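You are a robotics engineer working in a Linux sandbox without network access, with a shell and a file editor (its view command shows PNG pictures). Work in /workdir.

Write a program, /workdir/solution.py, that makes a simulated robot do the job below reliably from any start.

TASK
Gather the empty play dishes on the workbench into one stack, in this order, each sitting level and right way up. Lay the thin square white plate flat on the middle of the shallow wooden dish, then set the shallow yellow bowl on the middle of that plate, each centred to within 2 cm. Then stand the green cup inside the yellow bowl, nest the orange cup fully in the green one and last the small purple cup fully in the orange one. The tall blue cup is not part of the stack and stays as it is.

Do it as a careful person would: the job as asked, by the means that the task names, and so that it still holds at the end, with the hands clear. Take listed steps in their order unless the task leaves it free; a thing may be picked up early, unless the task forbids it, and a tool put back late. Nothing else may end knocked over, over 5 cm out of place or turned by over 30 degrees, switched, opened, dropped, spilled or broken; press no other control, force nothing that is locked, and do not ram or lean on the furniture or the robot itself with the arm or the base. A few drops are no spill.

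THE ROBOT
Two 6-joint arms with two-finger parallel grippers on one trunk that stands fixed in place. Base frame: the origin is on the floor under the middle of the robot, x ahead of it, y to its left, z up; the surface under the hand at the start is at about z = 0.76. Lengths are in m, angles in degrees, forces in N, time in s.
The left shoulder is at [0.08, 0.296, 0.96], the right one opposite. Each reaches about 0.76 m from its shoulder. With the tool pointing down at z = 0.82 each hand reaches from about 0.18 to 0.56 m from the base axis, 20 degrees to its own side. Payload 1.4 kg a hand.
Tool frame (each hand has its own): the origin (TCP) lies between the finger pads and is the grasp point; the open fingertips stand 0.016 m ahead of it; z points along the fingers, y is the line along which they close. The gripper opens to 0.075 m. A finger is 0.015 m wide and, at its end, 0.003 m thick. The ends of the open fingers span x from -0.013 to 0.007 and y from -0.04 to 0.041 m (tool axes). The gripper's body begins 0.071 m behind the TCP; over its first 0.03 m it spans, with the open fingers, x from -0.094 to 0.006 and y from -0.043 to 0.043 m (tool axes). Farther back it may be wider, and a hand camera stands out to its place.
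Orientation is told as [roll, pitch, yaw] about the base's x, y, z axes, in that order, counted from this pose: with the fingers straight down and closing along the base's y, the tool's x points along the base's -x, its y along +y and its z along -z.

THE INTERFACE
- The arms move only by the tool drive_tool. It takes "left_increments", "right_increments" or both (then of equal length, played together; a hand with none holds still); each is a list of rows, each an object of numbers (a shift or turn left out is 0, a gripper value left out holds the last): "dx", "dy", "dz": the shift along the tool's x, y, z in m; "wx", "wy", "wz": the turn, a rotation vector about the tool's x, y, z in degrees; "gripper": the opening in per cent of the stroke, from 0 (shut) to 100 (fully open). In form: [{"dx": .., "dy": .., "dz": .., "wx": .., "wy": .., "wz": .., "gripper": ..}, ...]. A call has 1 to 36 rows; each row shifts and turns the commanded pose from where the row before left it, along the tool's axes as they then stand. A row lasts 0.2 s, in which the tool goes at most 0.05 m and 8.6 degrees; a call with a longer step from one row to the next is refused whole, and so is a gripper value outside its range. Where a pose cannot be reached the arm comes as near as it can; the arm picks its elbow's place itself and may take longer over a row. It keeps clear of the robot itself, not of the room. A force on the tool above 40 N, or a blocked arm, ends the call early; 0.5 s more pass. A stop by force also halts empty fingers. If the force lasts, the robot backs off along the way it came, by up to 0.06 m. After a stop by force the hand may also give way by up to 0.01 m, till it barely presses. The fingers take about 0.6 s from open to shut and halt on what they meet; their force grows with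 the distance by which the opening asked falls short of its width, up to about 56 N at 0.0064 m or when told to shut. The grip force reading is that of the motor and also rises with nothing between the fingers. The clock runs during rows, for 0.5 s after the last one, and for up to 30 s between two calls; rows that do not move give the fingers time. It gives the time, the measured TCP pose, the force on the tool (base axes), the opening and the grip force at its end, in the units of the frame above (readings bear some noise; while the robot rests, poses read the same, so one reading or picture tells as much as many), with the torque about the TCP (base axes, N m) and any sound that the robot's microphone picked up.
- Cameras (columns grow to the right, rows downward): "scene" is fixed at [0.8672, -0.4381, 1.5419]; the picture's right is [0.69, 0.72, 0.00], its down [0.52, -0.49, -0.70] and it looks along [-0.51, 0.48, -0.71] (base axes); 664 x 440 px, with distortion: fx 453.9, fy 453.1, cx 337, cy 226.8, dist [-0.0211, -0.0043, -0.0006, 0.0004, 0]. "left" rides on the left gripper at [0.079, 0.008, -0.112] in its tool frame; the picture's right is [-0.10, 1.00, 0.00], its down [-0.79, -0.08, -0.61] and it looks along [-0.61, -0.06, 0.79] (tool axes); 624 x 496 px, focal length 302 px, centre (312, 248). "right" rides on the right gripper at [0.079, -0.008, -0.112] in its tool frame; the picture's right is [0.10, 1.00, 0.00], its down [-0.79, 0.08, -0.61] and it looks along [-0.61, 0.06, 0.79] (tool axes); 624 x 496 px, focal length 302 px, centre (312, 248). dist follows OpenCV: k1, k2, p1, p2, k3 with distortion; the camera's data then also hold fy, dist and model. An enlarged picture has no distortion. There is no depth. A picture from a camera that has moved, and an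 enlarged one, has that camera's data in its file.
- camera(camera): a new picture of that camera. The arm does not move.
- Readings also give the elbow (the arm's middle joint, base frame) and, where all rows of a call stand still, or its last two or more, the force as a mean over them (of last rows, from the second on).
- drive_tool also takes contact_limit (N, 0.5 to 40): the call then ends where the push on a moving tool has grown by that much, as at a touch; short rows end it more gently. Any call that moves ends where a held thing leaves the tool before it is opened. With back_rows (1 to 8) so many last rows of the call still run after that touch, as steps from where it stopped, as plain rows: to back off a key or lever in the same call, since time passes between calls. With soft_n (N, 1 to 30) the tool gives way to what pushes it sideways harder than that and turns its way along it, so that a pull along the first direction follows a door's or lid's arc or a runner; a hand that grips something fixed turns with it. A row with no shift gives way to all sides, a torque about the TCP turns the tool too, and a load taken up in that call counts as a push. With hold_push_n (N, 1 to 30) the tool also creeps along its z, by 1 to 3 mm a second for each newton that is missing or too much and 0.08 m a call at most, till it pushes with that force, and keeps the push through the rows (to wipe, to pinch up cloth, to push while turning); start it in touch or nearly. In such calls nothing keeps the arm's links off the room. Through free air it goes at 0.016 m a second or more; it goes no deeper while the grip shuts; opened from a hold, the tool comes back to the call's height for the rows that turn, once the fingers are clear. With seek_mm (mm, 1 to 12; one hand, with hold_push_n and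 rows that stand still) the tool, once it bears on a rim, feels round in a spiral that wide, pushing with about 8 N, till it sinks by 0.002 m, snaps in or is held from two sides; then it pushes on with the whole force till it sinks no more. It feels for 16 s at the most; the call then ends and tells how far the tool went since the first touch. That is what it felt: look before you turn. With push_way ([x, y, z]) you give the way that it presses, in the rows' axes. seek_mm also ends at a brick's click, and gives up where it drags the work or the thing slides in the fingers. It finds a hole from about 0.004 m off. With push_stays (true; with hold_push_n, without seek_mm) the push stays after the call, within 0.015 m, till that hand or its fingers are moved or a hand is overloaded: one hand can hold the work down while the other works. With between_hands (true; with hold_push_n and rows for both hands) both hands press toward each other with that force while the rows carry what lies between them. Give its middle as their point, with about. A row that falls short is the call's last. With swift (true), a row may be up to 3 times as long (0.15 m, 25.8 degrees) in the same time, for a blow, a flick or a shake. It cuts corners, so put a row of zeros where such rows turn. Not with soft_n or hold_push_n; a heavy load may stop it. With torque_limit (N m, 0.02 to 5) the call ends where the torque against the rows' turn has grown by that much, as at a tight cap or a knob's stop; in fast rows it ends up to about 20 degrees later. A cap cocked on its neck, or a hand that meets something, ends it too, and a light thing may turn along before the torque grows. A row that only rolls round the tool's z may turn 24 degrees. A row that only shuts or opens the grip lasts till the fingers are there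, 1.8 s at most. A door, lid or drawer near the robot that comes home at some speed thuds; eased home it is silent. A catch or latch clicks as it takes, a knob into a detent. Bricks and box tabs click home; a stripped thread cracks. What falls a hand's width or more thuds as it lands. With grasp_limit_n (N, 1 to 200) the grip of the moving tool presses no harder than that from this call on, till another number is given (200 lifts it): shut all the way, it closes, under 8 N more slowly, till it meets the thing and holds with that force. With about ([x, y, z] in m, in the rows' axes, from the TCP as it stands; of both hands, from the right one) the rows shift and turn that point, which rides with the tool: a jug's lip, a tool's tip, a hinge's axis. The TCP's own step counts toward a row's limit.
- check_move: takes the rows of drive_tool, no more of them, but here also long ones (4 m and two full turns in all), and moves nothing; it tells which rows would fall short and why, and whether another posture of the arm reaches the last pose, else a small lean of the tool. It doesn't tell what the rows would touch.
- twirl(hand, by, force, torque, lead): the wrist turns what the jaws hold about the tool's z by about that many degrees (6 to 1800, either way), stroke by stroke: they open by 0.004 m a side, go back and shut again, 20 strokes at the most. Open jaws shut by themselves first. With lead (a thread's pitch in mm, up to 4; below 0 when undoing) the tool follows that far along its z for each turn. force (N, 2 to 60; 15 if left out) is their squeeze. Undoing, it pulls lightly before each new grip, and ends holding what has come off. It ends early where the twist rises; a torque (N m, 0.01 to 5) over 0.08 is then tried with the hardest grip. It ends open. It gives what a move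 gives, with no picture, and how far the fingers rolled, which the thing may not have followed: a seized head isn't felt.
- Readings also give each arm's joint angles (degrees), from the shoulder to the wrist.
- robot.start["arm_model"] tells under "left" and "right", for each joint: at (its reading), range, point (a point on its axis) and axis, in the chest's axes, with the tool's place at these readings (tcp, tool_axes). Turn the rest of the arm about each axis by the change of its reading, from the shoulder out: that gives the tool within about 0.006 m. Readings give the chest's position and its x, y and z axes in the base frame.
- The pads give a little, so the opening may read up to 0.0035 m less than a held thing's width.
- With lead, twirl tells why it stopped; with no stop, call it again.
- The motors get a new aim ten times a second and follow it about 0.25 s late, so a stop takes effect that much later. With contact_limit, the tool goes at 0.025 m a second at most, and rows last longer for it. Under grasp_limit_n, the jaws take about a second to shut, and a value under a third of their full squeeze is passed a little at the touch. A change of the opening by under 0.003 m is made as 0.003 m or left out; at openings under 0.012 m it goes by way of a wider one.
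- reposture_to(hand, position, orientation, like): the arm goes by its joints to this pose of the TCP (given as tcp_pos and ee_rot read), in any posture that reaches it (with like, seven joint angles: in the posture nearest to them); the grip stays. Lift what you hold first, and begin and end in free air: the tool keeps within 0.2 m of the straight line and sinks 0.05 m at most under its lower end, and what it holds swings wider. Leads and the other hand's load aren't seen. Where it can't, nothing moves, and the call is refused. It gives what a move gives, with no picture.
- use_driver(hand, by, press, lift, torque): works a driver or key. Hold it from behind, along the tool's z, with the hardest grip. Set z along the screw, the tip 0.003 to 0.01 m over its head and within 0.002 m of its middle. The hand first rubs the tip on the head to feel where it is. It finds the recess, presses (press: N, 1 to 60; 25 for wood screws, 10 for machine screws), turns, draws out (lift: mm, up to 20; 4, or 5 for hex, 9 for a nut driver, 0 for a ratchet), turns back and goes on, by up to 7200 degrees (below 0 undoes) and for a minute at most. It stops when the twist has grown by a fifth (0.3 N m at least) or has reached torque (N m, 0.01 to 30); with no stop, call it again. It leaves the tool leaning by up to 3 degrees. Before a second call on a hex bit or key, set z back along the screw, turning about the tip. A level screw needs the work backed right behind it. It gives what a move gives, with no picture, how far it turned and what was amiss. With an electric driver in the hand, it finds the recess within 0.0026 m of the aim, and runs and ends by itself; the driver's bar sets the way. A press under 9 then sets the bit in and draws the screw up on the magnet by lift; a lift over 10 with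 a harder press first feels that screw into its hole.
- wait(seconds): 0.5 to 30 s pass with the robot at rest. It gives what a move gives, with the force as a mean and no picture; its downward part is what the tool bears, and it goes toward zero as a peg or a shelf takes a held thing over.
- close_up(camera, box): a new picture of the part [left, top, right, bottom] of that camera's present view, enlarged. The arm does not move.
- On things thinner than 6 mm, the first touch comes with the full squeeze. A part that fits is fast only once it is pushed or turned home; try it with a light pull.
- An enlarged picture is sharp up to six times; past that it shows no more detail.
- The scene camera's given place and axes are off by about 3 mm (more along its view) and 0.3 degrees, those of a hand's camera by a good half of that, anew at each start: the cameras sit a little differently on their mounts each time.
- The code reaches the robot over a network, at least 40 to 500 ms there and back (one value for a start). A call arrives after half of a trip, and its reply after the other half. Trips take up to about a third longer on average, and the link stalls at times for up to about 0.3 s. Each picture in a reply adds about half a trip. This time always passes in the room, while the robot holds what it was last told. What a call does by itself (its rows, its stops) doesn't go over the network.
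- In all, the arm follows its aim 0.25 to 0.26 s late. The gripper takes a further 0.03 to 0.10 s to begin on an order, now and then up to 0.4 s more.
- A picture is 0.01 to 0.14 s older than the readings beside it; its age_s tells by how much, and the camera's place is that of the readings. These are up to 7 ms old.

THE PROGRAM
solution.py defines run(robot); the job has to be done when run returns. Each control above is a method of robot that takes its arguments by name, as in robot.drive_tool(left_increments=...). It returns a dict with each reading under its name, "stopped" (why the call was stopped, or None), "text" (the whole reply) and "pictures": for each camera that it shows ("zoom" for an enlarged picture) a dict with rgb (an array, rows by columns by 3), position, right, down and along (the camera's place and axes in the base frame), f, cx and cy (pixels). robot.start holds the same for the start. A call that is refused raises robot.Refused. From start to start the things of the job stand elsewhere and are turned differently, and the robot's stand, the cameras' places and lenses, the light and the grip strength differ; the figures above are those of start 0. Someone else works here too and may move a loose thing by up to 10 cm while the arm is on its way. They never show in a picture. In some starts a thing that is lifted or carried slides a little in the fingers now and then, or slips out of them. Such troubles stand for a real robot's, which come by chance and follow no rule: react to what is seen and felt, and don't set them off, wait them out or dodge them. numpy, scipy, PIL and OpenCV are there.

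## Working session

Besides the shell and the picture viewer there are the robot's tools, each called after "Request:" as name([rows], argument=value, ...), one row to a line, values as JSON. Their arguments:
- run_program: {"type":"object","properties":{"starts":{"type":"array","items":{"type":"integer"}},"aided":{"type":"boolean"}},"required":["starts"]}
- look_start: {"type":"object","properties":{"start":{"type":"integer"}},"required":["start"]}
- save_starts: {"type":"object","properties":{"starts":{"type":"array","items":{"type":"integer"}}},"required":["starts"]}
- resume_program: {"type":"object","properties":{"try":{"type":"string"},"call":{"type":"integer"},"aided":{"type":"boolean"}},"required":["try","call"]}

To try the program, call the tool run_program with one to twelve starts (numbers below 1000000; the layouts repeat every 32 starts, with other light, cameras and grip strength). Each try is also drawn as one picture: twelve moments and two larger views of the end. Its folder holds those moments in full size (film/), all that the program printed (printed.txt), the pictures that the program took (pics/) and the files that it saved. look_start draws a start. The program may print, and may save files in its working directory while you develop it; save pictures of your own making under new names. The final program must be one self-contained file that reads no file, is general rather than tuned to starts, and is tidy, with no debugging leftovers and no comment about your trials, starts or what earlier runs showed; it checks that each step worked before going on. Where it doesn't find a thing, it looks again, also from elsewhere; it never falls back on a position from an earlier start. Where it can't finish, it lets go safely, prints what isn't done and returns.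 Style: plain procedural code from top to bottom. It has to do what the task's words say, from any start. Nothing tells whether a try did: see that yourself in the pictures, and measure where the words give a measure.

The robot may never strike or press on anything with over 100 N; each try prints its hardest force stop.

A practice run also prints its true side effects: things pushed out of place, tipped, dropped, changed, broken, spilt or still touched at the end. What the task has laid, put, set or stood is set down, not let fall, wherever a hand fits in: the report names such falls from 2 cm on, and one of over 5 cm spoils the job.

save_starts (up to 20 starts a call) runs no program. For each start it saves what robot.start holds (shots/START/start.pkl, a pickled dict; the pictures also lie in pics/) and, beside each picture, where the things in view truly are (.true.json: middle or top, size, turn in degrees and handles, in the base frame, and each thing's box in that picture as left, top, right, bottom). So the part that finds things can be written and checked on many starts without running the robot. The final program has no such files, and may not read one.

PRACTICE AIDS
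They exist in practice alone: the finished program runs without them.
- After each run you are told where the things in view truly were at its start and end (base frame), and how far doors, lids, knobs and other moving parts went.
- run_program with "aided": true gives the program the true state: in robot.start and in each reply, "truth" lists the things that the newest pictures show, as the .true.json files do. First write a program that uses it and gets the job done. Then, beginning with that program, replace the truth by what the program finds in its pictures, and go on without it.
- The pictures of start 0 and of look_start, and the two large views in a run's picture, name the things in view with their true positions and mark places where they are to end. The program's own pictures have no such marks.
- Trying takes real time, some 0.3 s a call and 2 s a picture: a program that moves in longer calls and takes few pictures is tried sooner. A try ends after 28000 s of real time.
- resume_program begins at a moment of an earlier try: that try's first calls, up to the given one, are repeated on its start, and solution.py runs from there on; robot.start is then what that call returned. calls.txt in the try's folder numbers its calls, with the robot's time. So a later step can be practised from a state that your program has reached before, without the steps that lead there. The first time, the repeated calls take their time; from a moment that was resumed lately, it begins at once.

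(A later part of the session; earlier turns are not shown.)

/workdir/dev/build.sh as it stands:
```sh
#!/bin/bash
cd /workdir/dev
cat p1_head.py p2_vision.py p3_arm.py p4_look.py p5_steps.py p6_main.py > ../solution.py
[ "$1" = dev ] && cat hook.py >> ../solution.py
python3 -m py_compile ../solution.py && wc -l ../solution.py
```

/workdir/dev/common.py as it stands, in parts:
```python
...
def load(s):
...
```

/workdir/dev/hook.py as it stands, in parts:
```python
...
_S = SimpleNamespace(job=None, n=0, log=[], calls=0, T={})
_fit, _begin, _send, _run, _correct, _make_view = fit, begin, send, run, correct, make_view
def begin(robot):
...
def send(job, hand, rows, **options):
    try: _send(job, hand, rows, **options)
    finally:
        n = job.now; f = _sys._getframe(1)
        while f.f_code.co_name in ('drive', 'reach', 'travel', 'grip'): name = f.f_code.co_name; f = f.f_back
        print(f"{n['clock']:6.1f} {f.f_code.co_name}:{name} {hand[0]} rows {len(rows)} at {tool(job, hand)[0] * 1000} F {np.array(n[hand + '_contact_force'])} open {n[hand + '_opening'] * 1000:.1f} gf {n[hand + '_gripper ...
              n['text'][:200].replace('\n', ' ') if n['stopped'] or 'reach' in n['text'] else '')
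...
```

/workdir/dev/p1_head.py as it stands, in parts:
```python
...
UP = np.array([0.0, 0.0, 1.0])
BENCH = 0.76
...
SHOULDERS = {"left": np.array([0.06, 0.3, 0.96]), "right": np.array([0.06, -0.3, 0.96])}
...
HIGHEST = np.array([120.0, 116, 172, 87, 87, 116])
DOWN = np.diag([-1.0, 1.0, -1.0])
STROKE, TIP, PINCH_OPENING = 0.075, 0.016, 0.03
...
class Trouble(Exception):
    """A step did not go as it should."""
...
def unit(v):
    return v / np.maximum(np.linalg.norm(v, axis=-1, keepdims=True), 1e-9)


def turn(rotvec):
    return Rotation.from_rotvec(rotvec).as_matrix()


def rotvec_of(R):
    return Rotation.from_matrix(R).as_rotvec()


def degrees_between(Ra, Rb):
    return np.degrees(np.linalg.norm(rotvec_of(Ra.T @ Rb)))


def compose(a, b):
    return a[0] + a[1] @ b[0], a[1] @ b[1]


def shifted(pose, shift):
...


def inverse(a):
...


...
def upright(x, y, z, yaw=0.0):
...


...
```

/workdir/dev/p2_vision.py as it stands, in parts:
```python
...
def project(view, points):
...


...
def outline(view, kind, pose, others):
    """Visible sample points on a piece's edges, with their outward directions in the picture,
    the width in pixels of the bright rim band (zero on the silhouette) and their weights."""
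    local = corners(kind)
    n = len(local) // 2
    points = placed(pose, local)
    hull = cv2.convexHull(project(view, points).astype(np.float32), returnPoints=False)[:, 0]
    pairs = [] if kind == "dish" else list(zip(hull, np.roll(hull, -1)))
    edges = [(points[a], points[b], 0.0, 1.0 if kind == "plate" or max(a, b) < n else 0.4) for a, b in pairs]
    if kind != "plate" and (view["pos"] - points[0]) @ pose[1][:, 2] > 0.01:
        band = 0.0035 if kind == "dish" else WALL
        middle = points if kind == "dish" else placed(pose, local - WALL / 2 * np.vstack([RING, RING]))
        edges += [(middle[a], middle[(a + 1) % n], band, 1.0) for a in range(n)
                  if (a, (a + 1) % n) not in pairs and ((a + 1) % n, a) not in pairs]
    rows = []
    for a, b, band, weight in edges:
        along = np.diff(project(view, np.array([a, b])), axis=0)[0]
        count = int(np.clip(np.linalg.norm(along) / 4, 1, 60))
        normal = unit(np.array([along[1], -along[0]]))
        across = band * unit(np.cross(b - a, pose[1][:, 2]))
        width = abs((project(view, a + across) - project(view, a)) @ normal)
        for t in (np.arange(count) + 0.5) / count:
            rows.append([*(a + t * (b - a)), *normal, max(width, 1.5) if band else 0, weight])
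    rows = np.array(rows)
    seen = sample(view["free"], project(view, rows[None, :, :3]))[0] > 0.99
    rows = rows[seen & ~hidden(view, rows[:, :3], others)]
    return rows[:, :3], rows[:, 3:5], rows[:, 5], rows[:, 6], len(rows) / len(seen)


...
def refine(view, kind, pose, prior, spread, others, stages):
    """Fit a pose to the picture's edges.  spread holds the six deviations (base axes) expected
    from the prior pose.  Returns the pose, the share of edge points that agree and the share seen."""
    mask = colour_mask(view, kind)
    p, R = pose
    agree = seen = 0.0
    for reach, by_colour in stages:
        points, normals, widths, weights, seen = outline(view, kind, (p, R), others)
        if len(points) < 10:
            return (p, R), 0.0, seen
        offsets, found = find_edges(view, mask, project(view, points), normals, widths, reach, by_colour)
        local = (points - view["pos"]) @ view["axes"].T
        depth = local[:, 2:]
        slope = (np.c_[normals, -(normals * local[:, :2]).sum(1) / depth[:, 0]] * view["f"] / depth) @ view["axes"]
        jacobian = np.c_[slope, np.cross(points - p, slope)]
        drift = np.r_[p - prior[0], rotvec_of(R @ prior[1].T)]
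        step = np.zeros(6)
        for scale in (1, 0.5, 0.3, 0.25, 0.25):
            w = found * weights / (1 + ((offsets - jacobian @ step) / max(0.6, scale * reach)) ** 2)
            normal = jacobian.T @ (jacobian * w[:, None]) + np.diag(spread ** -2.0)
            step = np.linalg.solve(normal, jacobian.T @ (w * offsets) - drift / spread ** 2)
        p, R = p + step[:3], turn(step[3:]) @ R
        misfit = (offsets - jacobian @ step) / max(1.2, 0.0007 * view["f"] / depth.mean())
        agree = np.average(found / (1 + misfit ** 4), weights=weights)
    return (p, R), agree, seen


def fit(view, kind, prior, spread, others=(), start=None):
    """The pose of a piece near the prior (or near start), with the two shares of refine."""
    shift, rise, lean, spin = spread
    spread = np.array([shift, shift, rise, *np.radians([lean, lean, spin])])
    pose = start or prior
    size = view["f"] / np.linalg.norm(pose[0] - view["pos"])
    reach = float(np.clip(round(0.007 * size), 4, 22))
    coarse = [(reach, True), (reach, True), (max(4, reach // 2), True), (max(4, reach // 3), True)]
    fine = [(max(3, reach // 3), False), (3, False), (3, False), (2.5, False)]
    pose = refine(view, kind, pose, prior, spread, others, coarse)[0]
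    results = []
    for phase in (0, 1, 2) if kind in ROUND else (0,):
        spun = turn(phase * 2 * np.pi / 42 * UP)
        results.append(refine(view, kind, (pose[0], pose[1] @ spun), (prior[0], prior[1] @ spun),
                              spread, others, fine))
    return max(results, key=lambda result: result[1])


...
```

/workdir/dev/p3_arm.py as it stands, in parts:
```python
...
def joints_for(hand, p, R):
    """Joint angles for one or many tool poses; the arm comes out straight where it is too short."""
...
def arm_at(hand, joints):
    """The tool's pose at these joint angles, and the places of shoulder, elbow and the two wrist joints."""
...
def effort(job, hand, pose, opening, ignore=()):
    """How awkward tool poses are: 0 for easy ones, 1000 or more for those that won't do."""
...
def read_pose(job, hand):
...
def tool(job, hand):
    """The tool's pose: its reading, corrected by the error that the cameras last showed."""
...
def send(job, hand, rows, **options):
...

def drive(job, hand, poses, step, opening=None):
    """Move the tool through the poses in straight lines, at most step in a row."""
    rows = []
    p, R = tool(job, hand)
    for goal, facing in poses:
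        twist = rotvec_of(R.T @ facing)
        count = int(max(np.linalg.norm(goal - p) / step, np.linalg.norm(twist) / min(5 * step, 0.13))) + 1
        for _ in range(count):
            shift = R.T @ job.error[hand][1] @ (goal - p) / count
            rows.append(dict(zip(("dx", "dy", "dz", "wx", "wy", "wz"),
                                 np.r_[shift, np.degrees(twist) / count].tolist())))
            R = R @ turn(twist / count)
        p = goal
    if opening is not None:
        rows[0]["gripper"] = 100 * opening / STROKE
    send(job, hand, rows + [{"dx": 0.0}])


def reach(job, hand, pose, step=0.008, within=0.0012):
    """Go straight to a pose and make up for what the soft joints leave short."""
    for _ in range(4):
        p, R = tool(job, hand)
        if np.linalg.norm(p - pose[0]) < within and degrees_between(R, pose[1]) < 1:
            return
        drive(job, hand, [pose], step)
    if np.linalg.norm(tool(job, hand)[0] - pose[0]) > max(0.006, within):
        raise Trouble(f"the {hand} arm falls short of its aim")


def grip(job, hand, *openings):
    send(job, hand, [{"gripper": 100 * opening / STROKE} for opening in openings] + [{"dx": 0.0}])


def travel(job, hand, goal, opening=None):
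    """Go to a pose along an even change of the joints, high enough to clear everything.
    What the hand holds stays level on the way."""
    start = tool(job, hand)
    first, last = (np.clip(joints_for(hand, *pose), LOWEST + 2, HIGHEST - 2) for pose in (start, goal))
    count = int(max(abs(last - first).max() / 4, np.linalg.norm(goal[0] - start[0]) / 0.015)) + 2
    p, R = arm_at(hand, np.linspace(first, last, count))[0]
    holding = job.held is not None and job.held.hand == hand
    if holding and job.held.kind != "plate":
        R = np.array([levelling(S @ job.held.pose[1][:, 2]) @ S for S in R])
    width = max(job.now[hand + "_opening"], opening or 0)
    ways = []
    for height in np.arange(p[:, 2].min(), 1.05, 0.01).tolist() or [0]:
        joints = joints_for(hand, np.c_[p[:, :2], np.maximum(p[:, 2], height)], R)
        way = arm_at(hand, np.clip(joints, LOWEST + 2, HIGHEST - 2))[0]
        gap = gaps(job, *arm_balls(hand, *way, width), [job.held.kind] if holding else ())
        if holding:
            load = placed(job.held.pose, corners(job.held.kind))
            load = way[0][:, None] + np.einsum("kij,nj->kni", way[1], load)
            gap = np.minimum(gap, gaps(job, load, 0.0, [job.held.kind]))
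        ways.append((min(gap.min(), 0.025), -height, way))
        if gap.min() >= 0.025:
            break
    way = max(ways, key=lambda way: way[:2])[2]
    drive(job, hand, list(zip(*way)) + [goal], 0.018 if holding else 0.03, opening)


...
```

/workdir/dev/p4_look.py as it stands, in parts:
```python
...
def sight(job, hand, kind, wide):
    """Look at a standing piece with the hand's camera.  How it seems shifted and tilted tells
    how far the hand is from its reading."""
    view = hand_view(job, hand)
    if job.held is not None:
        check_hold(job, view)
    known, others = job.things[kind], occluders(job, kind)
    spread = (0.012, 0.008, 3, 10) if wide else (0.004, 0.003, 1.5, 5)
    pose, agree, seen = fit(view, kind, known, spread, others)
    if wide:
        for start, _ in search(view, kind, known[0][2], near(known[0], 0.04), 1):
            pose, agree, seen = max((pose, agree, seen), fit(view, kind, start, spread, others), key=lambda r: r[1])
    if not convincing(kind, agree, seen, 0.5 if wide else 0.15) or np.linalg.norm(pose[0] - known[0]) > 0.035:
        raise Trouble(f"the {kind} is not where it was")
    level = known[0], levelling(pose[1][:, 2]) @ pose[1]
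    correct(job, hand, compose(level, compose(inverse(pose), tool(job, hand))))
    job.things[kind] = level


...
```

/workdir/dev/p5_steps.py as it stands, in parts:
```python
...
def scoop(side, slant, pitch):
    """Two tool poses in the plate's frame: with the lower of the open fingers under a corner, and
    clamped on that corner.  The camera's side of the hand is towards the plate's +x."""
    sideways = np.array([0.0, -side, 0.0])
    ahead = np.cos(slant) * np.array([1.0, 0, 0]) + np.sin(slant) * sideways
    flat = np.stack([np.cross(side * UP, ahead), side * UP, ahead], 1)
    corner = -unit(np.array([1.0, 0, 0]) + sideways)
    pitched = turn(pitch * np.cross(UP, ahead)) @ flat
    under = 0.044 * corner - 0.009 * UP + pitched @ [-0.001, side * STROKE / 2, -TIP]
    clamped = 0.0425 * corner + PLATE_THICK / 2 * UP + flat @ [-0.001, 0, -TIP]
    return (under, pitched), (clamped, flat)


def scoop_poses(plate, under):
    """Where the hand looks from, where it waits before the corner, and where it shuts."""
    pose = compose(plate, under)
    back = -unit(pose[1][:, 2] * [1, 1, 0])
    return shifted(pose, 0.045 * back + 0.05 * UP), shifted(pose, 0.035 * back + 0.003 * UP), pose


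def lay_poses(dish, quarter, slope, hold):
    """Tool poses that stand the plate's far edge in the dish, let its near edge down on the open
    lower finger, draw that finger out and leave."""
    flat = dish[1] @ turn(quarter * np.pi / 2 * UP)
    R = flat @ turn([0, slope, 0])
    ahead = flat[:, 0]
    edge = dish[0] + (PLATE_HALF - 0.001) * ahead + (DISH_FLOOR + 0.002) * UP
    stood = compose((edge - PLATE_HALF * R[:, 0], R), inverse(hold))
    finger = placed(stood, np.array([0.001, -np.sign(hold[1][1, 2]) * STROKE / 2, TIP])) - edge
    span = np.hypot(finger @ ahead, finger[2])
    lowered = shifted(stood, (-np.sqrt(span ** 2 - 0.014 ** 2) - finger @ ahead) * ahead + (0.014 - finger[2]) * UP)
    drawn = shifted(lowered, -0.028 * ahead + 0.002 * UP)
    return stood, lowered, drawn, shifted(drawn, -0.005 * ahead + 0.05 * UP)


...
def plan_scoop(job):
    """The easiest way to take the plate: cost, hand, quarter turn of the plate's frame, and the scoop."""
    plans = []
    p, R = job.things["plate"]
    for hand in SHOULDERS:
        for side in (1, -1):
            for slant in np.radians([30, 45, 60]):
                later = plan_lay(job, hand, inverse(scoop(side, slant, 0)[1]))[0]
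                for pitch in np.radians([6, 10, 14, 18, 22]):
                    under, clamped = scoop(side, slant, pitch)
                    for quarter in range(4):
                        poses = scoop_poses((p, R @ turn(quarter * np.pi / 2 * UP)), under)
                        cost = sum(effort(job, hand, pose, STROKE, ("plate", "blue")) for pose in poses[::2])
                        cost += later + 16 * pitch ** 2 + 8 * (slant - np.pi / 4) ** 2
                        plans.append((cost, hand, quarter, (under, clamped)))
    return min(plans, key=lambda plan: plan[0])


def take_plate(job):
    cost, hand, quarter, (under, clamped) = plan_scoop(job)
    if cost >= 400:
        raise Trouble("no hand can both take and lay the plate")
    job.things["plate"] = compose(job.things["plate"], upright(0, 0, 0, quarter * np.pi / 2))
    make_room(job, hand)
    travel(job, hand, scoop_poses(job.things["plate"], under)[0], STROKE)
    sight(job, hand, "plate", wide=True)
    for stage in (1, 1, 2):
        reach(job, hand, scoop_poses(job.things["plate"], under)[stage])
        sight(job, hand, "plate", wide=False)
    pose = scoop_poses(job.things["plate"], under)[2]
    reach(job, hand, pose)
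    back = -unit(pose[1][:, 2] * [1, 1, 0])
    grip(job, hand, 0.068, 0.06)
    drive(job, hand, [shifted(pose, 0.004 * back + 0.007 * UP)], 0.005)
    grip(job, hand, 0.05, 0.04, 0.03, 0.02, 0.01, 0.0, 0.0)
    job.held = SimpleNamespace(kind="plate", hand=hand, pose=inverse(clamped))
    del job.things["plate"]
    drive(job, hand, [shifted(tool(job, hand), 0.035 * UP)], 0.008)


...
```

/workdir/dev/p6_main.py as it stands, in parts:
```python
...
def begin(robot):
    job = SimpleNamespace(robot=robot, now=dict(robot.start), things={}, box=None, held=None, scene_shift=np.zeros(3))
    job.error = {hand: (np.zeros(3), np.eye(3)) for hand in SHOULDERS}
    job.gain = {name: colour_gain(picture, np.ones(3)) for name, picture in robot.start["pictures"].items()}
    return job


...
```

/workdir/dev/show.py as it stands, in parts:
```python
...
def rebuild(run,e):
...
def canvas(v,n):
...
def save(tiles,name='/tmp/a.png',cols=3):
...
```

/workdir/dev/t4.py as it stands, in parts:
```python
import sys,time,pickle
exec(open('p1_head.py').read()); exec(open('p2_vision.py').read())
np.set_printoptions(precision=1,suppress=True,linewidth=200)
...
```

```bash
cd /workdir/dev; python3 - <<'EOF'
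s=open('p2_vision.py').read()
s=s.replace('''max(width, 1.5) if band else 0, weight])''','''max(width, 1.5) if band else 0, weight, weight / (1 + count / 10)])''')
s=s.replace('''    return rows[:, :3], rows[:, 3:5], rows[:, 5], rows[:, 6], len(rows) / len(seen)''','''    return rows[:, :3], rows[:, 3:5], rows[:, 5], rows[:, 6:].T, len(rows) / len(seen)''')
s=s.replace('''points, normals, widths, weights, seen = outline''','''points, normals, widths, (weights, trust), seen = outline''')
s=s.replace('''        jacobian = np.c_[slope, np.cross(points - p, slope)]
        drift = np.r_[p - prior[0], rotvec_of(R @ prior[1].T)]
        step = np.zeros(6)''','''        jacobian = np.c_[slope, np.cross(points - p, slope), widths == 0]
        drift = np.r_[p - prior[0], rotvec_of(R @ prior[1].T), 0]
        step = np.zeros(7)''')
s=s.replace("w = found * weights / (1 + ((offsets","w = found * trust / (1 + ((offsets")
s=s.replace("turn(step[3:]) @ R","turn(step[3:6]) @ R")
s=s.replace("*np.radians([lean, lean, spin])])","*np.radians([lean, lean, spin]), 0.4])")
open('p2_vision.py','w').write(s)
EOF
cat > t9.py <<'EOF'
from show import *
np.set_printoptions(precision=1,suppress=True)
run='/workdir/runs/005_start0'; log=pickle.load(open(run+'/fits.pkl','rb'))
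for n in (2,8,9,10):
    e=[e for e in log if e['n']==n][0]; v=rebuild(run,e)
    P,a,s=fit(v,'plate',e['prior'],e['spread'],e['others'])
    r=fit(v,'blue',upright(*e['prior'][0][:2],BENCH),(0.02,0.02,3,10),[('plate',P)])
    print(n,(P[0]-e['prior'][0])*1000,np.degrees(rotvec_of(P[1]@e['prior'][1].T)),a,(r[0][0]+r[0][1][:,2]*0.1-e['prior'][0])*1000,r[1:])
    if n==9:
        img=cv2.resize(canvas(v,n)[30:260,290:540],None,fx=4,fy=4,interpolation=cv2.INTER_CUBIC)
        for k,pose,o in(('plate',P,[]),('blue',r[0],[('plate',P)])):
          for x,y in project(v,outline(v,k,pose,o)[0]): cv2.circle(img,(int((x-290+.5)*4),int((y-30+.5)*4)),2,(255,0,0),-1)
        save([img])
EOF
python3 t9.py
sed -i 's/v=make_view(e\[.pic.\]);/v=make_view(e["pic"],colour_gain(e["pic"],np.ones(3)));/; /z=make_view/d; /p2,a,seen/d; /zoom a/d' t4.py; python3 t4.py | head -18
```

```text
2 [-1.  -0.8 -1.4] [-0.  -0.1 -0.1] 0.9407551703578964 [-1.  -3.3 -1.1] (np.float64(0.03349785278431503), 0.8089887640449438)
8 [1.9 1.1 0.9] [ 0.6 -0.1  1.3] 0.8665439677551653 [-0.5  3.6  3.7] (np.float64(0.33658996026934007), 0.9281045751633987)
9 [-1.   2.8  0.5] [-0.7  0.1 -2.5] 0.8833851652254893 [ 2.2 -0.5 -1.9] (np.float64(0.5757142402213228), 0.6575342465753424)
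10 [0.8 3.6 0.9] [-0.   0.   1.4] 0.8676718915933499 [12.4 -7.2 -2.9] (np.float64(0.6923576219464149), 0.6518518518518519)
0 bowl    sc 1.00 a 0.85 seen 1.00 err [-2.2 -3.7 -0.4] up [ 1.  -0.4] 0.14s
0 bowl    sc 1.00 a 0.82 seen 1.00 err [-3.2 -0.8 -3.3] up [ 0.1 -0.7] 0.13s
0 bowl    sc 1.00 a 0.83 seen 1.00 err [-1.3 -2.8 -1.7] up [ 1.1 -0.9] 0.14s
0 bowl    sc 0.79 a 0.50 seen 0.64 err [ 9.9  4.2 -6.8] up [ 6.9 -1.8] 0.14s
0 green   sc 1.00 a 0.81 seen 1.00 err [-4.1 -4.7 -1.7] up [ 2.2 -0.4] 0.14s
0 green   sc 0.99 a 0.78 seen 1.00 err [-5.4 -0.1 -1.7] up [ 1.8 -1.8] 0.13s
0 green   sc 1.00 a 0.80 seen 1.00 err [-3.4 -2.  -1.7] up [ 2.3 -0.4] 0.18s
0 green   sc 0.79 a 0.40 seen 0.75 err [ 4.6 -2.8 -3.5] up [11.   4.7] 0.19s
0 orange  sc 0.98 a 0.82 seen 1.00 err [-2.1  0.9 -1.7] up [ 0.7 -1.9] 0.18s
0 orange  sc 0.89 a 0.82 seen 1.00 err [-0.4  4.6 -0.3] up [-0.6 -2. ] 0.16s
0 orange  sc 1.00 a 0.82 seen 1.00 err [ 1.3  1.8 -2. ] up [ 1.  -1.8] 0.15s
0 orange  sc 0.92 a 0.86 seen 0.76 err [-0.6  0.5 -1. ] up [ 0.8 -2.1] 0.16s
0 purple  sc 0.97 a 0.84 seen 1.00 err [-2.8 -2.5 -1.7] up [ 1.2 -0. ] 0.15s
0 purple  sc 0.95 a 0.84 seen 1.00 err [-4.1  1.9 -1.1] up [ 0.8 -1.8] 0.14s
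0 purple  sc 1.00 a 0.93 seen 1.00 err [-1.6  0.1 -1.7] up [ 1.4 -1.3] 0.15s
0 purple  sc 0.88 a 0.92 seen 0.79 err [-2.5 -0.9 -2.1] up [ 1.7 -1.6] 0.15s
0 dish    sc 0.57 a 0.60 seen 1.00 err [15.2  8.1 -0.8] up [-3.   6.9] 0.18s
1 bowl    sc 1.00 a 0.84 seen 1.00 err [-4.2 -1.4  2.7] up [-0.1  2.2] 0.17s
```

View /tmp/a.png

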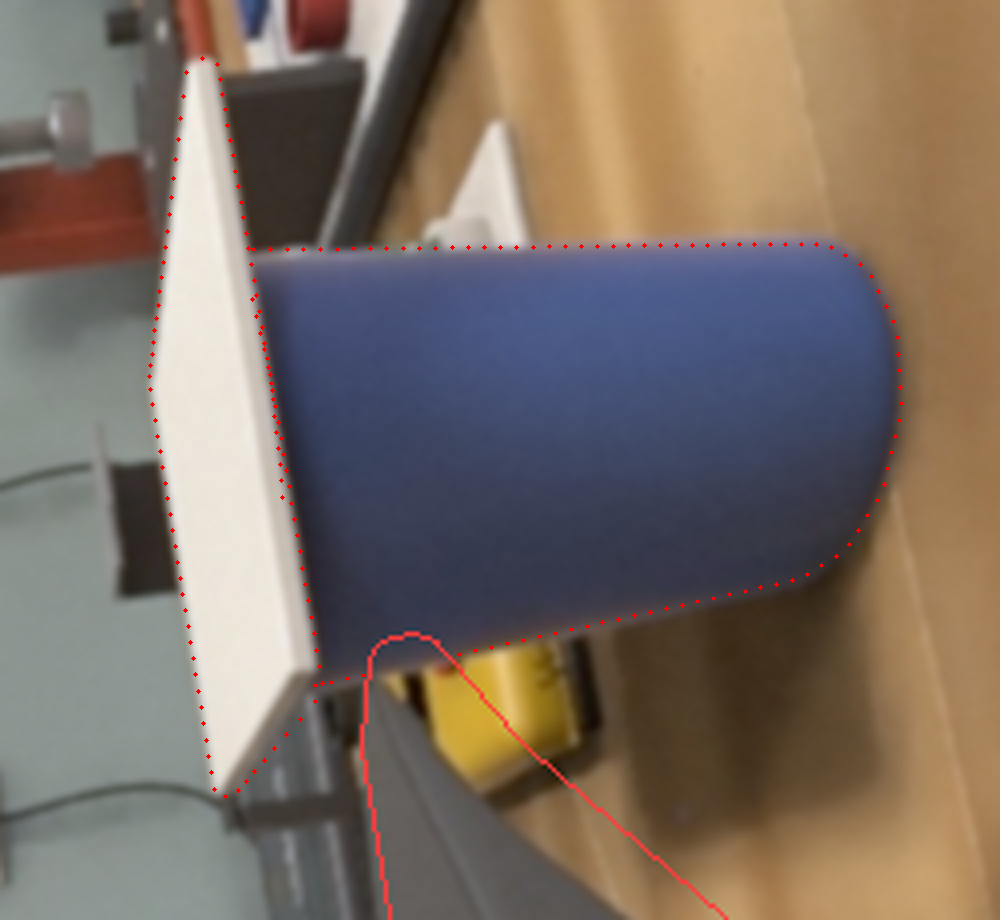

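```bash
cd /workdir/dev; python3 - <<'EOF'
s=open('p3_arm.py').read()
a=s.index('def drive'); b=s.index('def grip')
s=s[:a]+'''def drive(job, hand, poses, step, opening=None):
    """Move the tool through the poses in straight lines, by at most step in a row.  Friction leaves
    each joint behind its aim, so the aims lead the way by that much."""
    shift, lean = job.error[hand]
    p, R = read_pose(job, hand)
    resting = joints_for(hand, p, R)
    aims = [resting + job.lead[hand]]
    for goal, facing in poses:
        goal, facing = goal - shift, lean.T @ facing
        twist = rotvec_of(R.T @ facing)
        count = int(max(np.linalg.norm(goal - p) / step, np.linalg.norm(twist) / min(5 * step, 0.1))) + 1
        for t in np.arange(1, count + 1) / count:
            joints = joints_for(hand, p + t * (goal - p), R @ turn(t * twist))
            moving = abs(joints - resting) > 0.1
            job.lead[hand] = np.where(moving, FRICTION * np.sign(joints - resting), job.lead[hand])
            resting = np.where(moving, joints, resting)
            aims.append(joints + job.lead[hand])
        p, R = goal, facing
    way = list(zip(*arm_at(hand, np.array(aims))[0]))
    rows = []
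    for before, after in zip(way, way[1:]):
        move, turned = compose(inverse(before), after)
        values = np.r_[move, np.degrees(rotvec_of(turned))].tolist()
        rows.append(dict(zip(("dx", "dy", "dz", "wx", "wy", "wz"), values)))
    if opening is not None:
        rows[0]["gripper"] = 100 * opening / STROKE
    send(job, hand, rows + [{"dx": 0.0}])


def reach(job, hand, pose, step=0.008, within=0.0015):
    """Go straight to a pose and make up for what the soft joints leave short."""
    for _ in range(5):
        p, R = tool(job, hand)
        if np.linalg.norm(p - pose[0]) < within and degrees_between(R, pose[1]) < 1.5:
            return
        drive(job, hand, [pose], step)
    if np.linalg.norm(tool(job, hand)[0] - pose[0]) > max(0.006, within):
        raise Trouble(f"the {hand} arm falls short of its aim")


'''+s[b:]
s=s.replace("0.018 if holding else 0.03","0.018 if holding else 0.025")
open('p3_arm.py','w').write(s)
s=open('p1_head.py').read()
s=s.replace("DOWN = np.diag","FRICTION = np.array([0.13, 0.7, 0.3, 0.2, 0.25, 0.25])\nDOWN = np.diag")
open('p1_head.py','w').write(s)
s=open('p6_main.py').read()
s=s.replace("    job.gain =","    job.lead = {hand: np.zeros(6) for hand in SHOULDERS}\n    job.gain =")
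open('p6_main.py','w').write(s)
s=open('p4_look.py').read()
s=s.replace("else (0.004, 0.003, 1.5, 5)","else (0.001, 0.003, 0.5, 0.5) if kind == \"plate\" else (0.004, 0.003, 1.5, 5)")
open('p4_look.py','w').write(s)
s=open('p5_steps.py').read()
s=s.replace("0.044 * corner - 0.009 * UP","0.044 * corner - 0.012 * UP")
a=s.index('def scoop_poses'); b=s.index('def lay_poses')
s=s[:a]+'''def before_corner(plate, under, back, up=0.0):
    """The scooping pose, drawn back and raised."""
    pose = compose(plate, under)
    return shifted(pose, up * UP - back * unit(pose[1][:, 2] * [1, 1, 0]))


'''+s[b:]
s=s.replace('''                        poses = scoop_poses((p, R @ turn(quarter * np.pi / 2 * UP)), under)
                        cost = sum(effort(job, hand, pose, STROKE, ("plate", "blue")) for pose in poses[::2])
''','''                        plate = p, R @ turn(quarter * np.pi / 2 * UP)
                        poses = before_corner(plate, under, 0.05, 0.06), before_corner(plate, under, 0.0)
                        cost = sum(effort(job, hand, pose, STROKE, ("plate", "blue")) for pose in poses)
''')
a=s.index('    travel(job, hand, scoop_poses'); b=s.index('    job.held = SimpleNamespace(kind="plate"')
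s=s[:a]+'''    travel(job, hand, before_corner(job.things["plate"], under, 0.05, 0.06), STROKE)
    sight(job, hand, "plate", wide=True)
    plate = job.things["plate"]
    for back in (0.05, 0.03):
        reach(job, hand, before_corner(plate, under, back), within=0.004)
        sight(job, hand, "plate", wide=False)
    reach(job, hand, before_corner(plate, under, 0.014), 0.005, within=0.004)
    reach(job, hand, before_corner(plate, under, 0.0), 0.005, within=0.0025)
    sight(job, hand, "plate", wide=False)
    dip = -under[1][2, 2]
    grip(job, hand, 0.068, 0.06, 0.052)
    if dip > 0.2:
        drive(job, hand, [before_corner(plate, under, 0.0375 * dip - 0.004, 0.08 * dip - 0.015)], 0.005)
    grip(job, hand, 0.044, 0.036, 0.028, 0.02, 0.012, 0.0, 0.0)
'''+s[b:]
open('p5_steps.py','w').write(s)
s=open('hook.py').read()
s=s.replace("_fit, _begin,","_drive = drive\ndef drive(job, hand, poses, step, opening=None):\n    _S.goal = poses[-1]\n    _drive(job, hand, poses, step, opening)\n_fit, _begin,")
s=s.replace("at {tool(job, hand)[0] * 1000} F","at {tool(job, hand)[0] * 1000} miss {(tool(job, hand)[0] - _S.goal[0]) * 1000} F")
open('hook.py','w').write(s)
EOF
./build.sh dev
```

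```text
1046 ../solution.py
```

Request:
run_program(starts=[0], aided=true)

```text
start 0: the program ran to its end; ended at 79 s after 41 calls; force stops 0; side effects: none; picture: runs/007_start0/film.png
truly, at the start (base frame, m): art tile middle [0.55, -0.25, 0.862], turned 90.0 degrees; coin dish middle [0.529, 0.137, 0.766], turned 78.0 degrees; bubble trough middle [0.577, 0.416, 0.781], turned 52.0 degrees; big nesting cup middle [0.402, 0.419, 0.79], turned 53.0 degrees; bubble cup top [0.577, 0.416, 0.764], turned 52.0 degrees; middle nesting cup middle [0.393, 0.041, 0.788], turned 172.0 degrees; nest cup top [0.402, 0.419, 0.764], turned 53.0 degrees; small nesting cup middle [0.445, 0.303, 0.786], turned 153.0 degrees; nest cup top [0.393, 0.041, 0.764], turned 172.0 degrees; plastic cup middle [0.55, -0.25, 0.81], turned 90.0 degrees; cell tester test button middle [0.66, -0.25, 0.789], slid to -0.0 (shut 0.0, open 0.003); rechargeable cell middle [0.689, -0.345, 0.791], turned -90.0 degrees; cell tester middle [0.7, -0.25, 0.798], turned -90.0 degrees; cell rack middle [0.71, -0.345, 0.769], turned -90.0 degrees; cell tester contact flap middle [0.74, -0.25, 0.84], turned to -0.0 degrees (shut 0.0, open 115.0); rechargeable cell middle [0.731, -0.345, 0.791], turned -90.0 degrees
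truly, at the end (base frame, m): art tile middle [0.533, 0.122, 0.766], turned 78.0 degrees; coin dish middle [0.529, 0.137, 0.766], turned 78.0 degrees; bubble trough middle [0.546, 0.34, 0.781], turned 51.0 degrees; big nesting cup middle [0.402, 0.419, 0.79], turned 53.0 degrees; bubble cup top [0.546, 0.34, 0.764], turned 51.0 degrees; middle nesting cup middle [0.393, 0.041, 0.788], turned 172.0 degrees; nest cup top [0.402, 0.419, 0.764], turned 53.0 degrees; small nesting cup middle [0.445, 0.303, 0.786], turned 153.0 degrees; game disc middle [0.69, 0.266, 0.791], turned -90.0 degrees; disc stand middle [0.69, 0.266, 0.778], turned 90.0 degrees; toy safe number button middle [0.904, 0.405, 0.895], slid to -0.0 (shut 0.0, open 0.003); disc polisher lid middle [0.706, 0.086, 0.849], turned to -0.0 degrees (shut 0.0, open 100.0); toy safe number button middle [0.904, 0.371, 0.895], slid to -0.0 (shut 0.0, open 0.003); disc polisher middle [0.71, 0.086, 0.801], turned -90.0 degrees; toy safe number button middle [0.904, 0.337, 0.861], slid to -0.0 (shut 0.0, open 0.003); toy safe door middle [0.912, 0.358, 0.861], turned to 0.0 degrees (shut 0.0, open 110.0)
truly, parts that move: cell tester test button slides from 0 (shut) to 3 (open) mm: -0 at the start, -0 to -0 on the way, -0 at the end; cell tester contact flap turns from 0 (shut) to 115 (open) degrees: -0 at the start, -0 to -0 on the way, -0 at the end; disc polisher crank turns from 0 (shut) to 360 (open) degrees: 0 at the start, 0 to 0 on the way, 0 at the end; disc polisher lid turns from 0 (shut) to 100 (open) degrees: -0 at the start, -0 to -0 on the way, -0 at the end; circuit board contact flap turns from 0 (shut) to 115 (open) degrees: -0 at the start, -0 to -0 on the way, -0 at the end; counting coin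 bank reset button slides from 0 (shut) to 3 (open) mm: -0 at the start, -0 to -0 on the way, -0 at the end; toy safe number button slides from 0 (shut) to 3 (open) mm: -0 at the start, -0 to -0 on the way, -0 at the end; toy safe door turns from 0 (shut) to 110 (open) degrees: 0 at the start, 0 to 0 on the way, 0 at the end
  v014 watch_plat plate  a 0.99 s 0.87 dp [ 0.   0.6 -0.7] dr [0.1 0.1 0.2] | true [527. 108. 816.] tilt 62 err [ 2.9  1.6 -7.1]
  v014 watch_plat plate  a 0.99 s 0.87 dp [ 0.   0.6 -0.7] dr [0.1 0.1 0.2] | true [527. 108. 816.] tilt 62 err [ 2.9  1.6 -7.1]
     error left [ 0.6  4.2 -4.9] [-2.2 -1.4 -0.5]
  v014 watch_plat dish   a 0.80 s 0.84 dp [-0.4  0.8  0.3] dr [0.2 0.1 0.2] | true [529. 137. 766.] tilt 0 err [ 6.8 -4.5 -0.2]
  49.5 lay_plate:reach l rows 2 at [495.8 137.3 843.8] miss [-0.   0.2 -0.4] F [-1.4  0.   0.9] open 3.0 gf 55.9 q [-13  25 119 -11 -18 -21] 
  52.9 lay_plate:grip l rows 11 at [496.2 136.7 843.4] miss [ 0.4 -0.4 -0.8] F [-1.5  0.9  0.9] open 75.0 gf 0.0 q [-13  26 119 -12 -18 -21] 
  55.8 lay_plate:reach l rows 11 at [499.7 150.8 811.7] miss [ 0.8 -0.3  2. ] F [-0.5 -0.7  2.5] open 75.0 gf 0.0 q [-11  31 120 -17 -20 -19] 
  57.0 lay_plate:reach l rows 2 at [498.9 150.6 810.9] miss [-0.  -0.5  1.2] F [ 0.8 -0.2  1.6] open 75.0 gf 0.0 q [-11  31 120 -17 -20 -19] 
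  59.5 lay_plate:drive l rows 9 at [506.2 178.7 810.4] miss [ 1.2  0.2 -1.3] F [-3.  -0.2  1. ] open 75.0 gf 0.0 q [ -6  31 120 -16 -22 -16] 
  61.2 lay_plate:drive l rows 5 at [506.1 184.3 861.6] miss [ 0.   1.  -0.1] F [ 2.2 -0.6 -2.5] open 75.0 gf 0.1 q [ -5  23 117  -5 -24 -15] 
  68.8 park:travel l rows 34 at [ 288.4  526.6 1069.7] miss [2.  0.3 0.9] F [ 0.8 -0.8 -2.3] open 75.0 gf 0.0 q [43  0 84 71  3 -1] 
  v015 check_stac plate  a 0.93 s 1.00 dp [ 1.6 -9.8 -4.6] dr [-1.4 -0.5  0.6] | true [533. 122. 766.] tilt 0 err [ 4.8  0.  -3.6]
plate: 9.9 mm off centre, -4.6 mm high, tilt 1.5
  v015 check_stac plate  a 0.86 s 1.00 dp [ 1.8 -3.4 -0.2] dr [-0.3 -0.2 -0.2] | true [533. 122. 766.] tilt 0 err [ 6.7 -3.5  0.8]
  75.6 take_vessel:travel l rows 25 at [511.6 430.7 868.8] miss [-1.4  1.3  0.1] F [-5.5 -1.9 -0.1] open 30.1 gf 0.1 q [ 23  40  78  48 -10 -51] 
  v016 sight      bowl   a 0.89 s 0.93 dp [-6.9  0.3 -4.1] dr [-1.6  0.1  5.7] | true [577. 416. 781.] tilt 0 err [ 2.2 -5.2 -4.6]
  v016 sight      bowl   a 0.90 s 0.93 dp [ 4.8 -3.6 -3.8] dr [-1.2  0.3 13.2] | true [577. 416. 781.] tilt 0 err [ 2.  -5.2 -4.3]
     error left [ 7.4  1.4 -1. ] [-0.9 -1.5 -0.5]
  78.0 take_vessel:reach l rows 5 at [538.6 422.3 826.5] miss [1.1 0.4 0.4] F [-2.8 -1.4  0.8] open 30.1 gf 0.1 q [ 22  46  77  41 -11 -53] 
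  v017 sight      bowl   a 0.02 s 0.91 dp [ 0.6 -0.6  0.3] dr [-0.   0.1  8.7] | true [546. 340. 781.] tilt 0 err [40.8 69.3 -0.2]
TROUBLE the bowl is not where it was
```

```bash
cd /workdir/dev; head -48 ../runs/007_start0/printed.txt | cut -c1-210; python3 show.py 007 11 12 14 15 16 17
```

```text
  v002 locate     plate  a 0.96 s 1.00 dp [-1.1 -0.8 -1.4] dr [-0.  -0.1 -0.1] | true [ 550. -250.  862.] tilt 0 err [ 4.9 -4.8 -1.4]
  v002 first_surv plate  a 0.94 s 1.00 dp [-1.8  1.1 -5.4] dr [ 0. -0.  0.] | true [ 550. -250.  862.] tilt 0 err [ 3.1 -3.7 -5.4]
  v003 locate     dish   a 0.83 s 1.00 dp [2.2 1.7 1.7] dr [ 0.3 -0.  -0.5] | true [529. 137. 766.] tilt 0 err [ 7.2 -5.3  1.2]
  v004 locate     bowl   a 0.87 s 1.00 dp [2.1 3.9 1.8] dr [ 0.3 -0.2  2.8] | true [577. 416. 781.] tilt 0 err [ 9.1 -6.2  1.3]
  v005 locate     green  a 0.81 s 1.00 dp [ 2.   1.5 -0.3] dr [-0.1 -0.2 18.3] | true [402. 419. 790.] tilt 0 err [ 7.9 -3.5 -0.3]
  v006 locate     orange a 0.83 s 1.00 dp [-0.2  2.9 -0.5] dr [-0.2 -0.3  5. ] | true [393.  41. 788.] tilt 0 err [ 6.6 -4.  -0.5]
  v007 locate     purple a 0.83 s 1.00 dp [0.8 1.1 0.5] dr [ 0.1 -0.1  9. ] | true [445. 303. 786.] tilt 0 err [ 7.7 -4.   0.5]
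  11.2 park:travel r rows 24 at [ 287.7 -524.4 1068.5] miss [ 1.3  2.  -0.3] F [ 1.4  0.4 -2. ] open 75.0 gf 0.1 q [-45   0  85  70   0   0] 
  20.1 take_plate:travel l rows 37 at [ 481.6 -179.8  947.1] miss [ 0.8 -0.8  0.1] F [ 0.6 -0.1  2.4] open 75.0 gf 0.1 q [-45  46  99 -49  -1 -90] 
  v008 sight      plate  a 0.90 s 0.88 dp [-0.9  3.2  1.7] dr [0.6 0.1 1.1] | true [ 550. -250.  862.] tilt 0 err [ 4.  -1.6  1.7]
  v008 sight      plate  a 0.89 s 0.88 dp [ 2.7 -0.6  1.8] dr [0.6 0.1 1.1] | true [ 550. -250.  862.] tilt 0 err [ 3.7 -1.5  1.8]
     error left [ 0.8 -2.3 -2.6] [-0.6 -0.1  0. ]
  23.1 take_plate:reach l rows 9 at [ 477.7 -179.9  885.1] miss [-1.7  0.6 -1.8] F [ 0.9 -0.4  1.9] open 75.0 gf 0.1 q [-45  55 100 -59   1 -90] 
  v009 sight      plate  a 0.92 s 1.00 dp [ 0.2  0.1 -0.7] dr [-0.1 -0.1  0. ] | true [ 550. -250.  862.] tilt 0 err [ 5.1 -4.7 -0.7]
     error left [ 0.7 -2.5 -1.6] [-0.5 -0.   0. ]
  25.1 take_plate:reach l rows 4 at [ 494.  -193.4  890. ] miss [0.2 1.  3. ] F [-3.   4.   2.6] open 75.0 gf 0.1 q [-45  57  94 -55   1 -90] 
  v010 sight      plate  a 0.87 s 1.00 dp [-0.2 -0.4  0.4] dr [ 0.2 -0.   0. ] | true [ 550. -250.  862.] tilt 0 err [ 4.7 -5.2  0.4]
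     error left [ 0.9 -2.  -2.3] [-0.7  0.   0. ]
  27.3 take_plate:reach l rows 5 at [ 505.3 -205.3  885.5] miss [ 0.1  0.2 -1.4] F [-4.6  3.3  2. ] open 75.0 gf 0.0 q [-45  60  87 -52   1 -89] 
  28.8 take_plate:reach l rows 4 at [ 516.1 -216.2  885.8] miss [ 0.8 -0.9 -1.1] F [-3.8  4.9  1.9] open 75.0 gf 0.1 q [-45  63  82 -48   1 -90] 
  v011 sight      plate  a 0.91 s 1.00 dp [0.6 0.3 0.4] dr [-0.1  0.  -0.1] | true [ 550. -250.  862.] tilt 0 err [ 5.5 -4.5  0.4]
     error left [ 0.3 -2.3 -2.6] [-0.6 -0.   0. ]
  31.2 take_plate:grip l rows 4 at [ 516.7 -215.5  885.5] miss [ 1.4 -0.3 -1.5] F [-2.2  2.2  1.8] open 52.0 gf 0.1 q [-45  63  82 -48   2 -90] 
  33.6 take_plate:grip l rows 8 at [ 516.4 -215.8  885.2] miss [ 1.1 -0.6 -1.8] F [-2.3  2.1  1.7] open 3.0 gf 56.0 q [-45  63  82 -48   2 -90] 
  35.6 take_plate:drive l rows 6 at [ 516.9 -215.5  914. ] miss [ 0.5  0.3 -6.2] F [ 3.6 -2.3 -2.4] open 3.0 gf 56.0 q [-45  58  82 -43   2 -90] 
  42.6 lay_plate:travel l rows 31 at [496.6 135.4 883.5] miss [ 0.8 -1.7 -0.6] F [-0.8 -0.6  1.6] open 3.0 gf 56.0 q [-11  20 118  -7 -21 -20] 
  v012 watch_plat plate  a 0.99 s 0.87 dp [-0.4  2.9  0.4] dr [-1.5 -1.5 -1. ] | true [529. 107. 853.] tilt 60 err [ 2.4  2.  -5.6]
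  v012 watch_plat plate  a 0.99 s 0.87 dp [-0.4  2.9  0.4] dr [-1.5 -1.5 -1. ] | true [529. 107. 853.] tilt 60 err [ 2.4  2.  -5.6]
     error left [-0.5  2.1 -3.9] [-2.1 -1.5 -1. ]
  v012 watch_plat dish   a 0.79 s 0.72 dp [-0.6  0.8  0.2] dr [0.1 0.  0.2] | true [529. 137. 766.] tilt 0 err [ 6.7 -4.5 -0.3]
  44.8 lay_plate:reach l rows 4 at [494.  136.9 859.3] miss [-1.8 -0.2  0.2] F [-1.   0.7  2.2] open 3.0 gf 56.2 q [-13  23 118  -8 -18 -21] 
  45.9 lay_plate:reach l rows 2 at [496.8 137.  859.9] miss [ 1.  -0.1  0.8] F [-4.2  1.5  1.2] open 3.0 gf 56.2 q [-13  23 118  -8 -18 -21] 
  v013 watch_plat plate  a 0.99 s 0.87 dp [ 1.2  1.8 -0.4] dr [-0.2  0.1  0.3] | true [531. 109. 829.] tilt 62 err [ 2.7  1.3 -6. ]
  v013 watch_plat plate  a 0.99 s 0.87 dp [ 1.2  1.8 -0.4] dr [-0.2  0.1  0.3] | true [531. 109. 829.] tilt 62 err [ 2.7  1.3 -6. ]
     error left [ 0.6  3.8 -4.3] [-2.3 -1.4 -0.7]
  v013 watch_plat dish   a 0.78 s 0.71 dp [-0.4  0.8  0.3] dr [0.1 0.  0.2] | true [529. 137. 766.] tilt 0 err [ 6.8 -4.5 -0.2]
  47.8 lay_plate:reach l rows 3 at [494.9 137.8 846.6] miss [-0.9  0.7 -0.6] F [-1.4  0.8  1.4] open 3.0 gf 55.6 q [-13  25 119 -10 -18 -20] 
  v014 watch_plat plate  a 0.99 s 0.87 dp [ 0.   0.6 -0.7] dr [0.1 0.1 0.2] | true [527. 108. 816.] tilt 62 err [ 2.9  1.6 -7.1]
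  v014 watch_plat plate  a 0.99 s 0.87 dp [ 0.   0.6 -0.7] dr [0.1 0.1 0.2] | true [527. 108. 816.] tilt 62 err [ 2.9  1.6 -7.1]
     error left [ 0.6  4.2 -4.9] [-2.2 -1.4 -0.5]
  v014 watch_plat dish   a 0.80 s 0.84 dp [-0.4  0.8  0.3] dr [0.2 0.1 0.2] | true [529. 137. 766.] tilt 0 err [ 6.8 -4.5 -0.2]
  49.5 lay_plate:reach l rows 2 at [495.8 137.3 843.8] miss [-0.   0.2 -0.4] F [-1.4  0.   0.9] open 3.0 gf 55.9 q [-13  25 119 -11 -18 -21] 
  52.9 lay_plate:grip l rows 11 at [496.2 136.7 843.4] miss [ 0.4 -0.4 -0.8] F [-1.5  0.9  0.9] open 75.0 gf 0.0 q [-13  26 119 -12 -18 -21] 
  55.8 lay_plate:reach l rows 11 at [499.7 150.8 811.7] miss [ 0.8 -0.3  2. ] F [-0.5 -0.7  2.5] open 75.0 gf 0.0 q [-11  31 120 -17 -20 -19] 
  57.0 lay_plate:reach l rows 2 at [498.9 150.6 810.9] miss [-0.  -0.5  1.2] F [ 0.8 -0.2  1.6] open 75.0 gf 0.0 q [-11  31 120 -17 -20 -19] 
  59.5 lay_plate:drive l rows 9 at [506.2 178.7 810.4] miss [ 1.2  0.2 -1.3] F [-3.  -0.2  1. ] open 75.0 gf 0.0 q [ -6  31 120 -16 -22 -16] 
  61.2 lay_plate:drive l rows 5 at [506.1 184.3 861.6] miss [ 0.   1.  -0.1] F [ 2.2 -0.6 -2.5] open 75.0 gf 0.1 q [ -5  23 117  -5 -24 -15] 
  68.8 park:travel l rows 34 at [ 288.4  526.6 1069.7] miss [2.  0.3 0.9] F [ 0.8 -0.8 -2.3] open 75.0 gf 0.0 q [43  0 84 71  3 -1] 
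```

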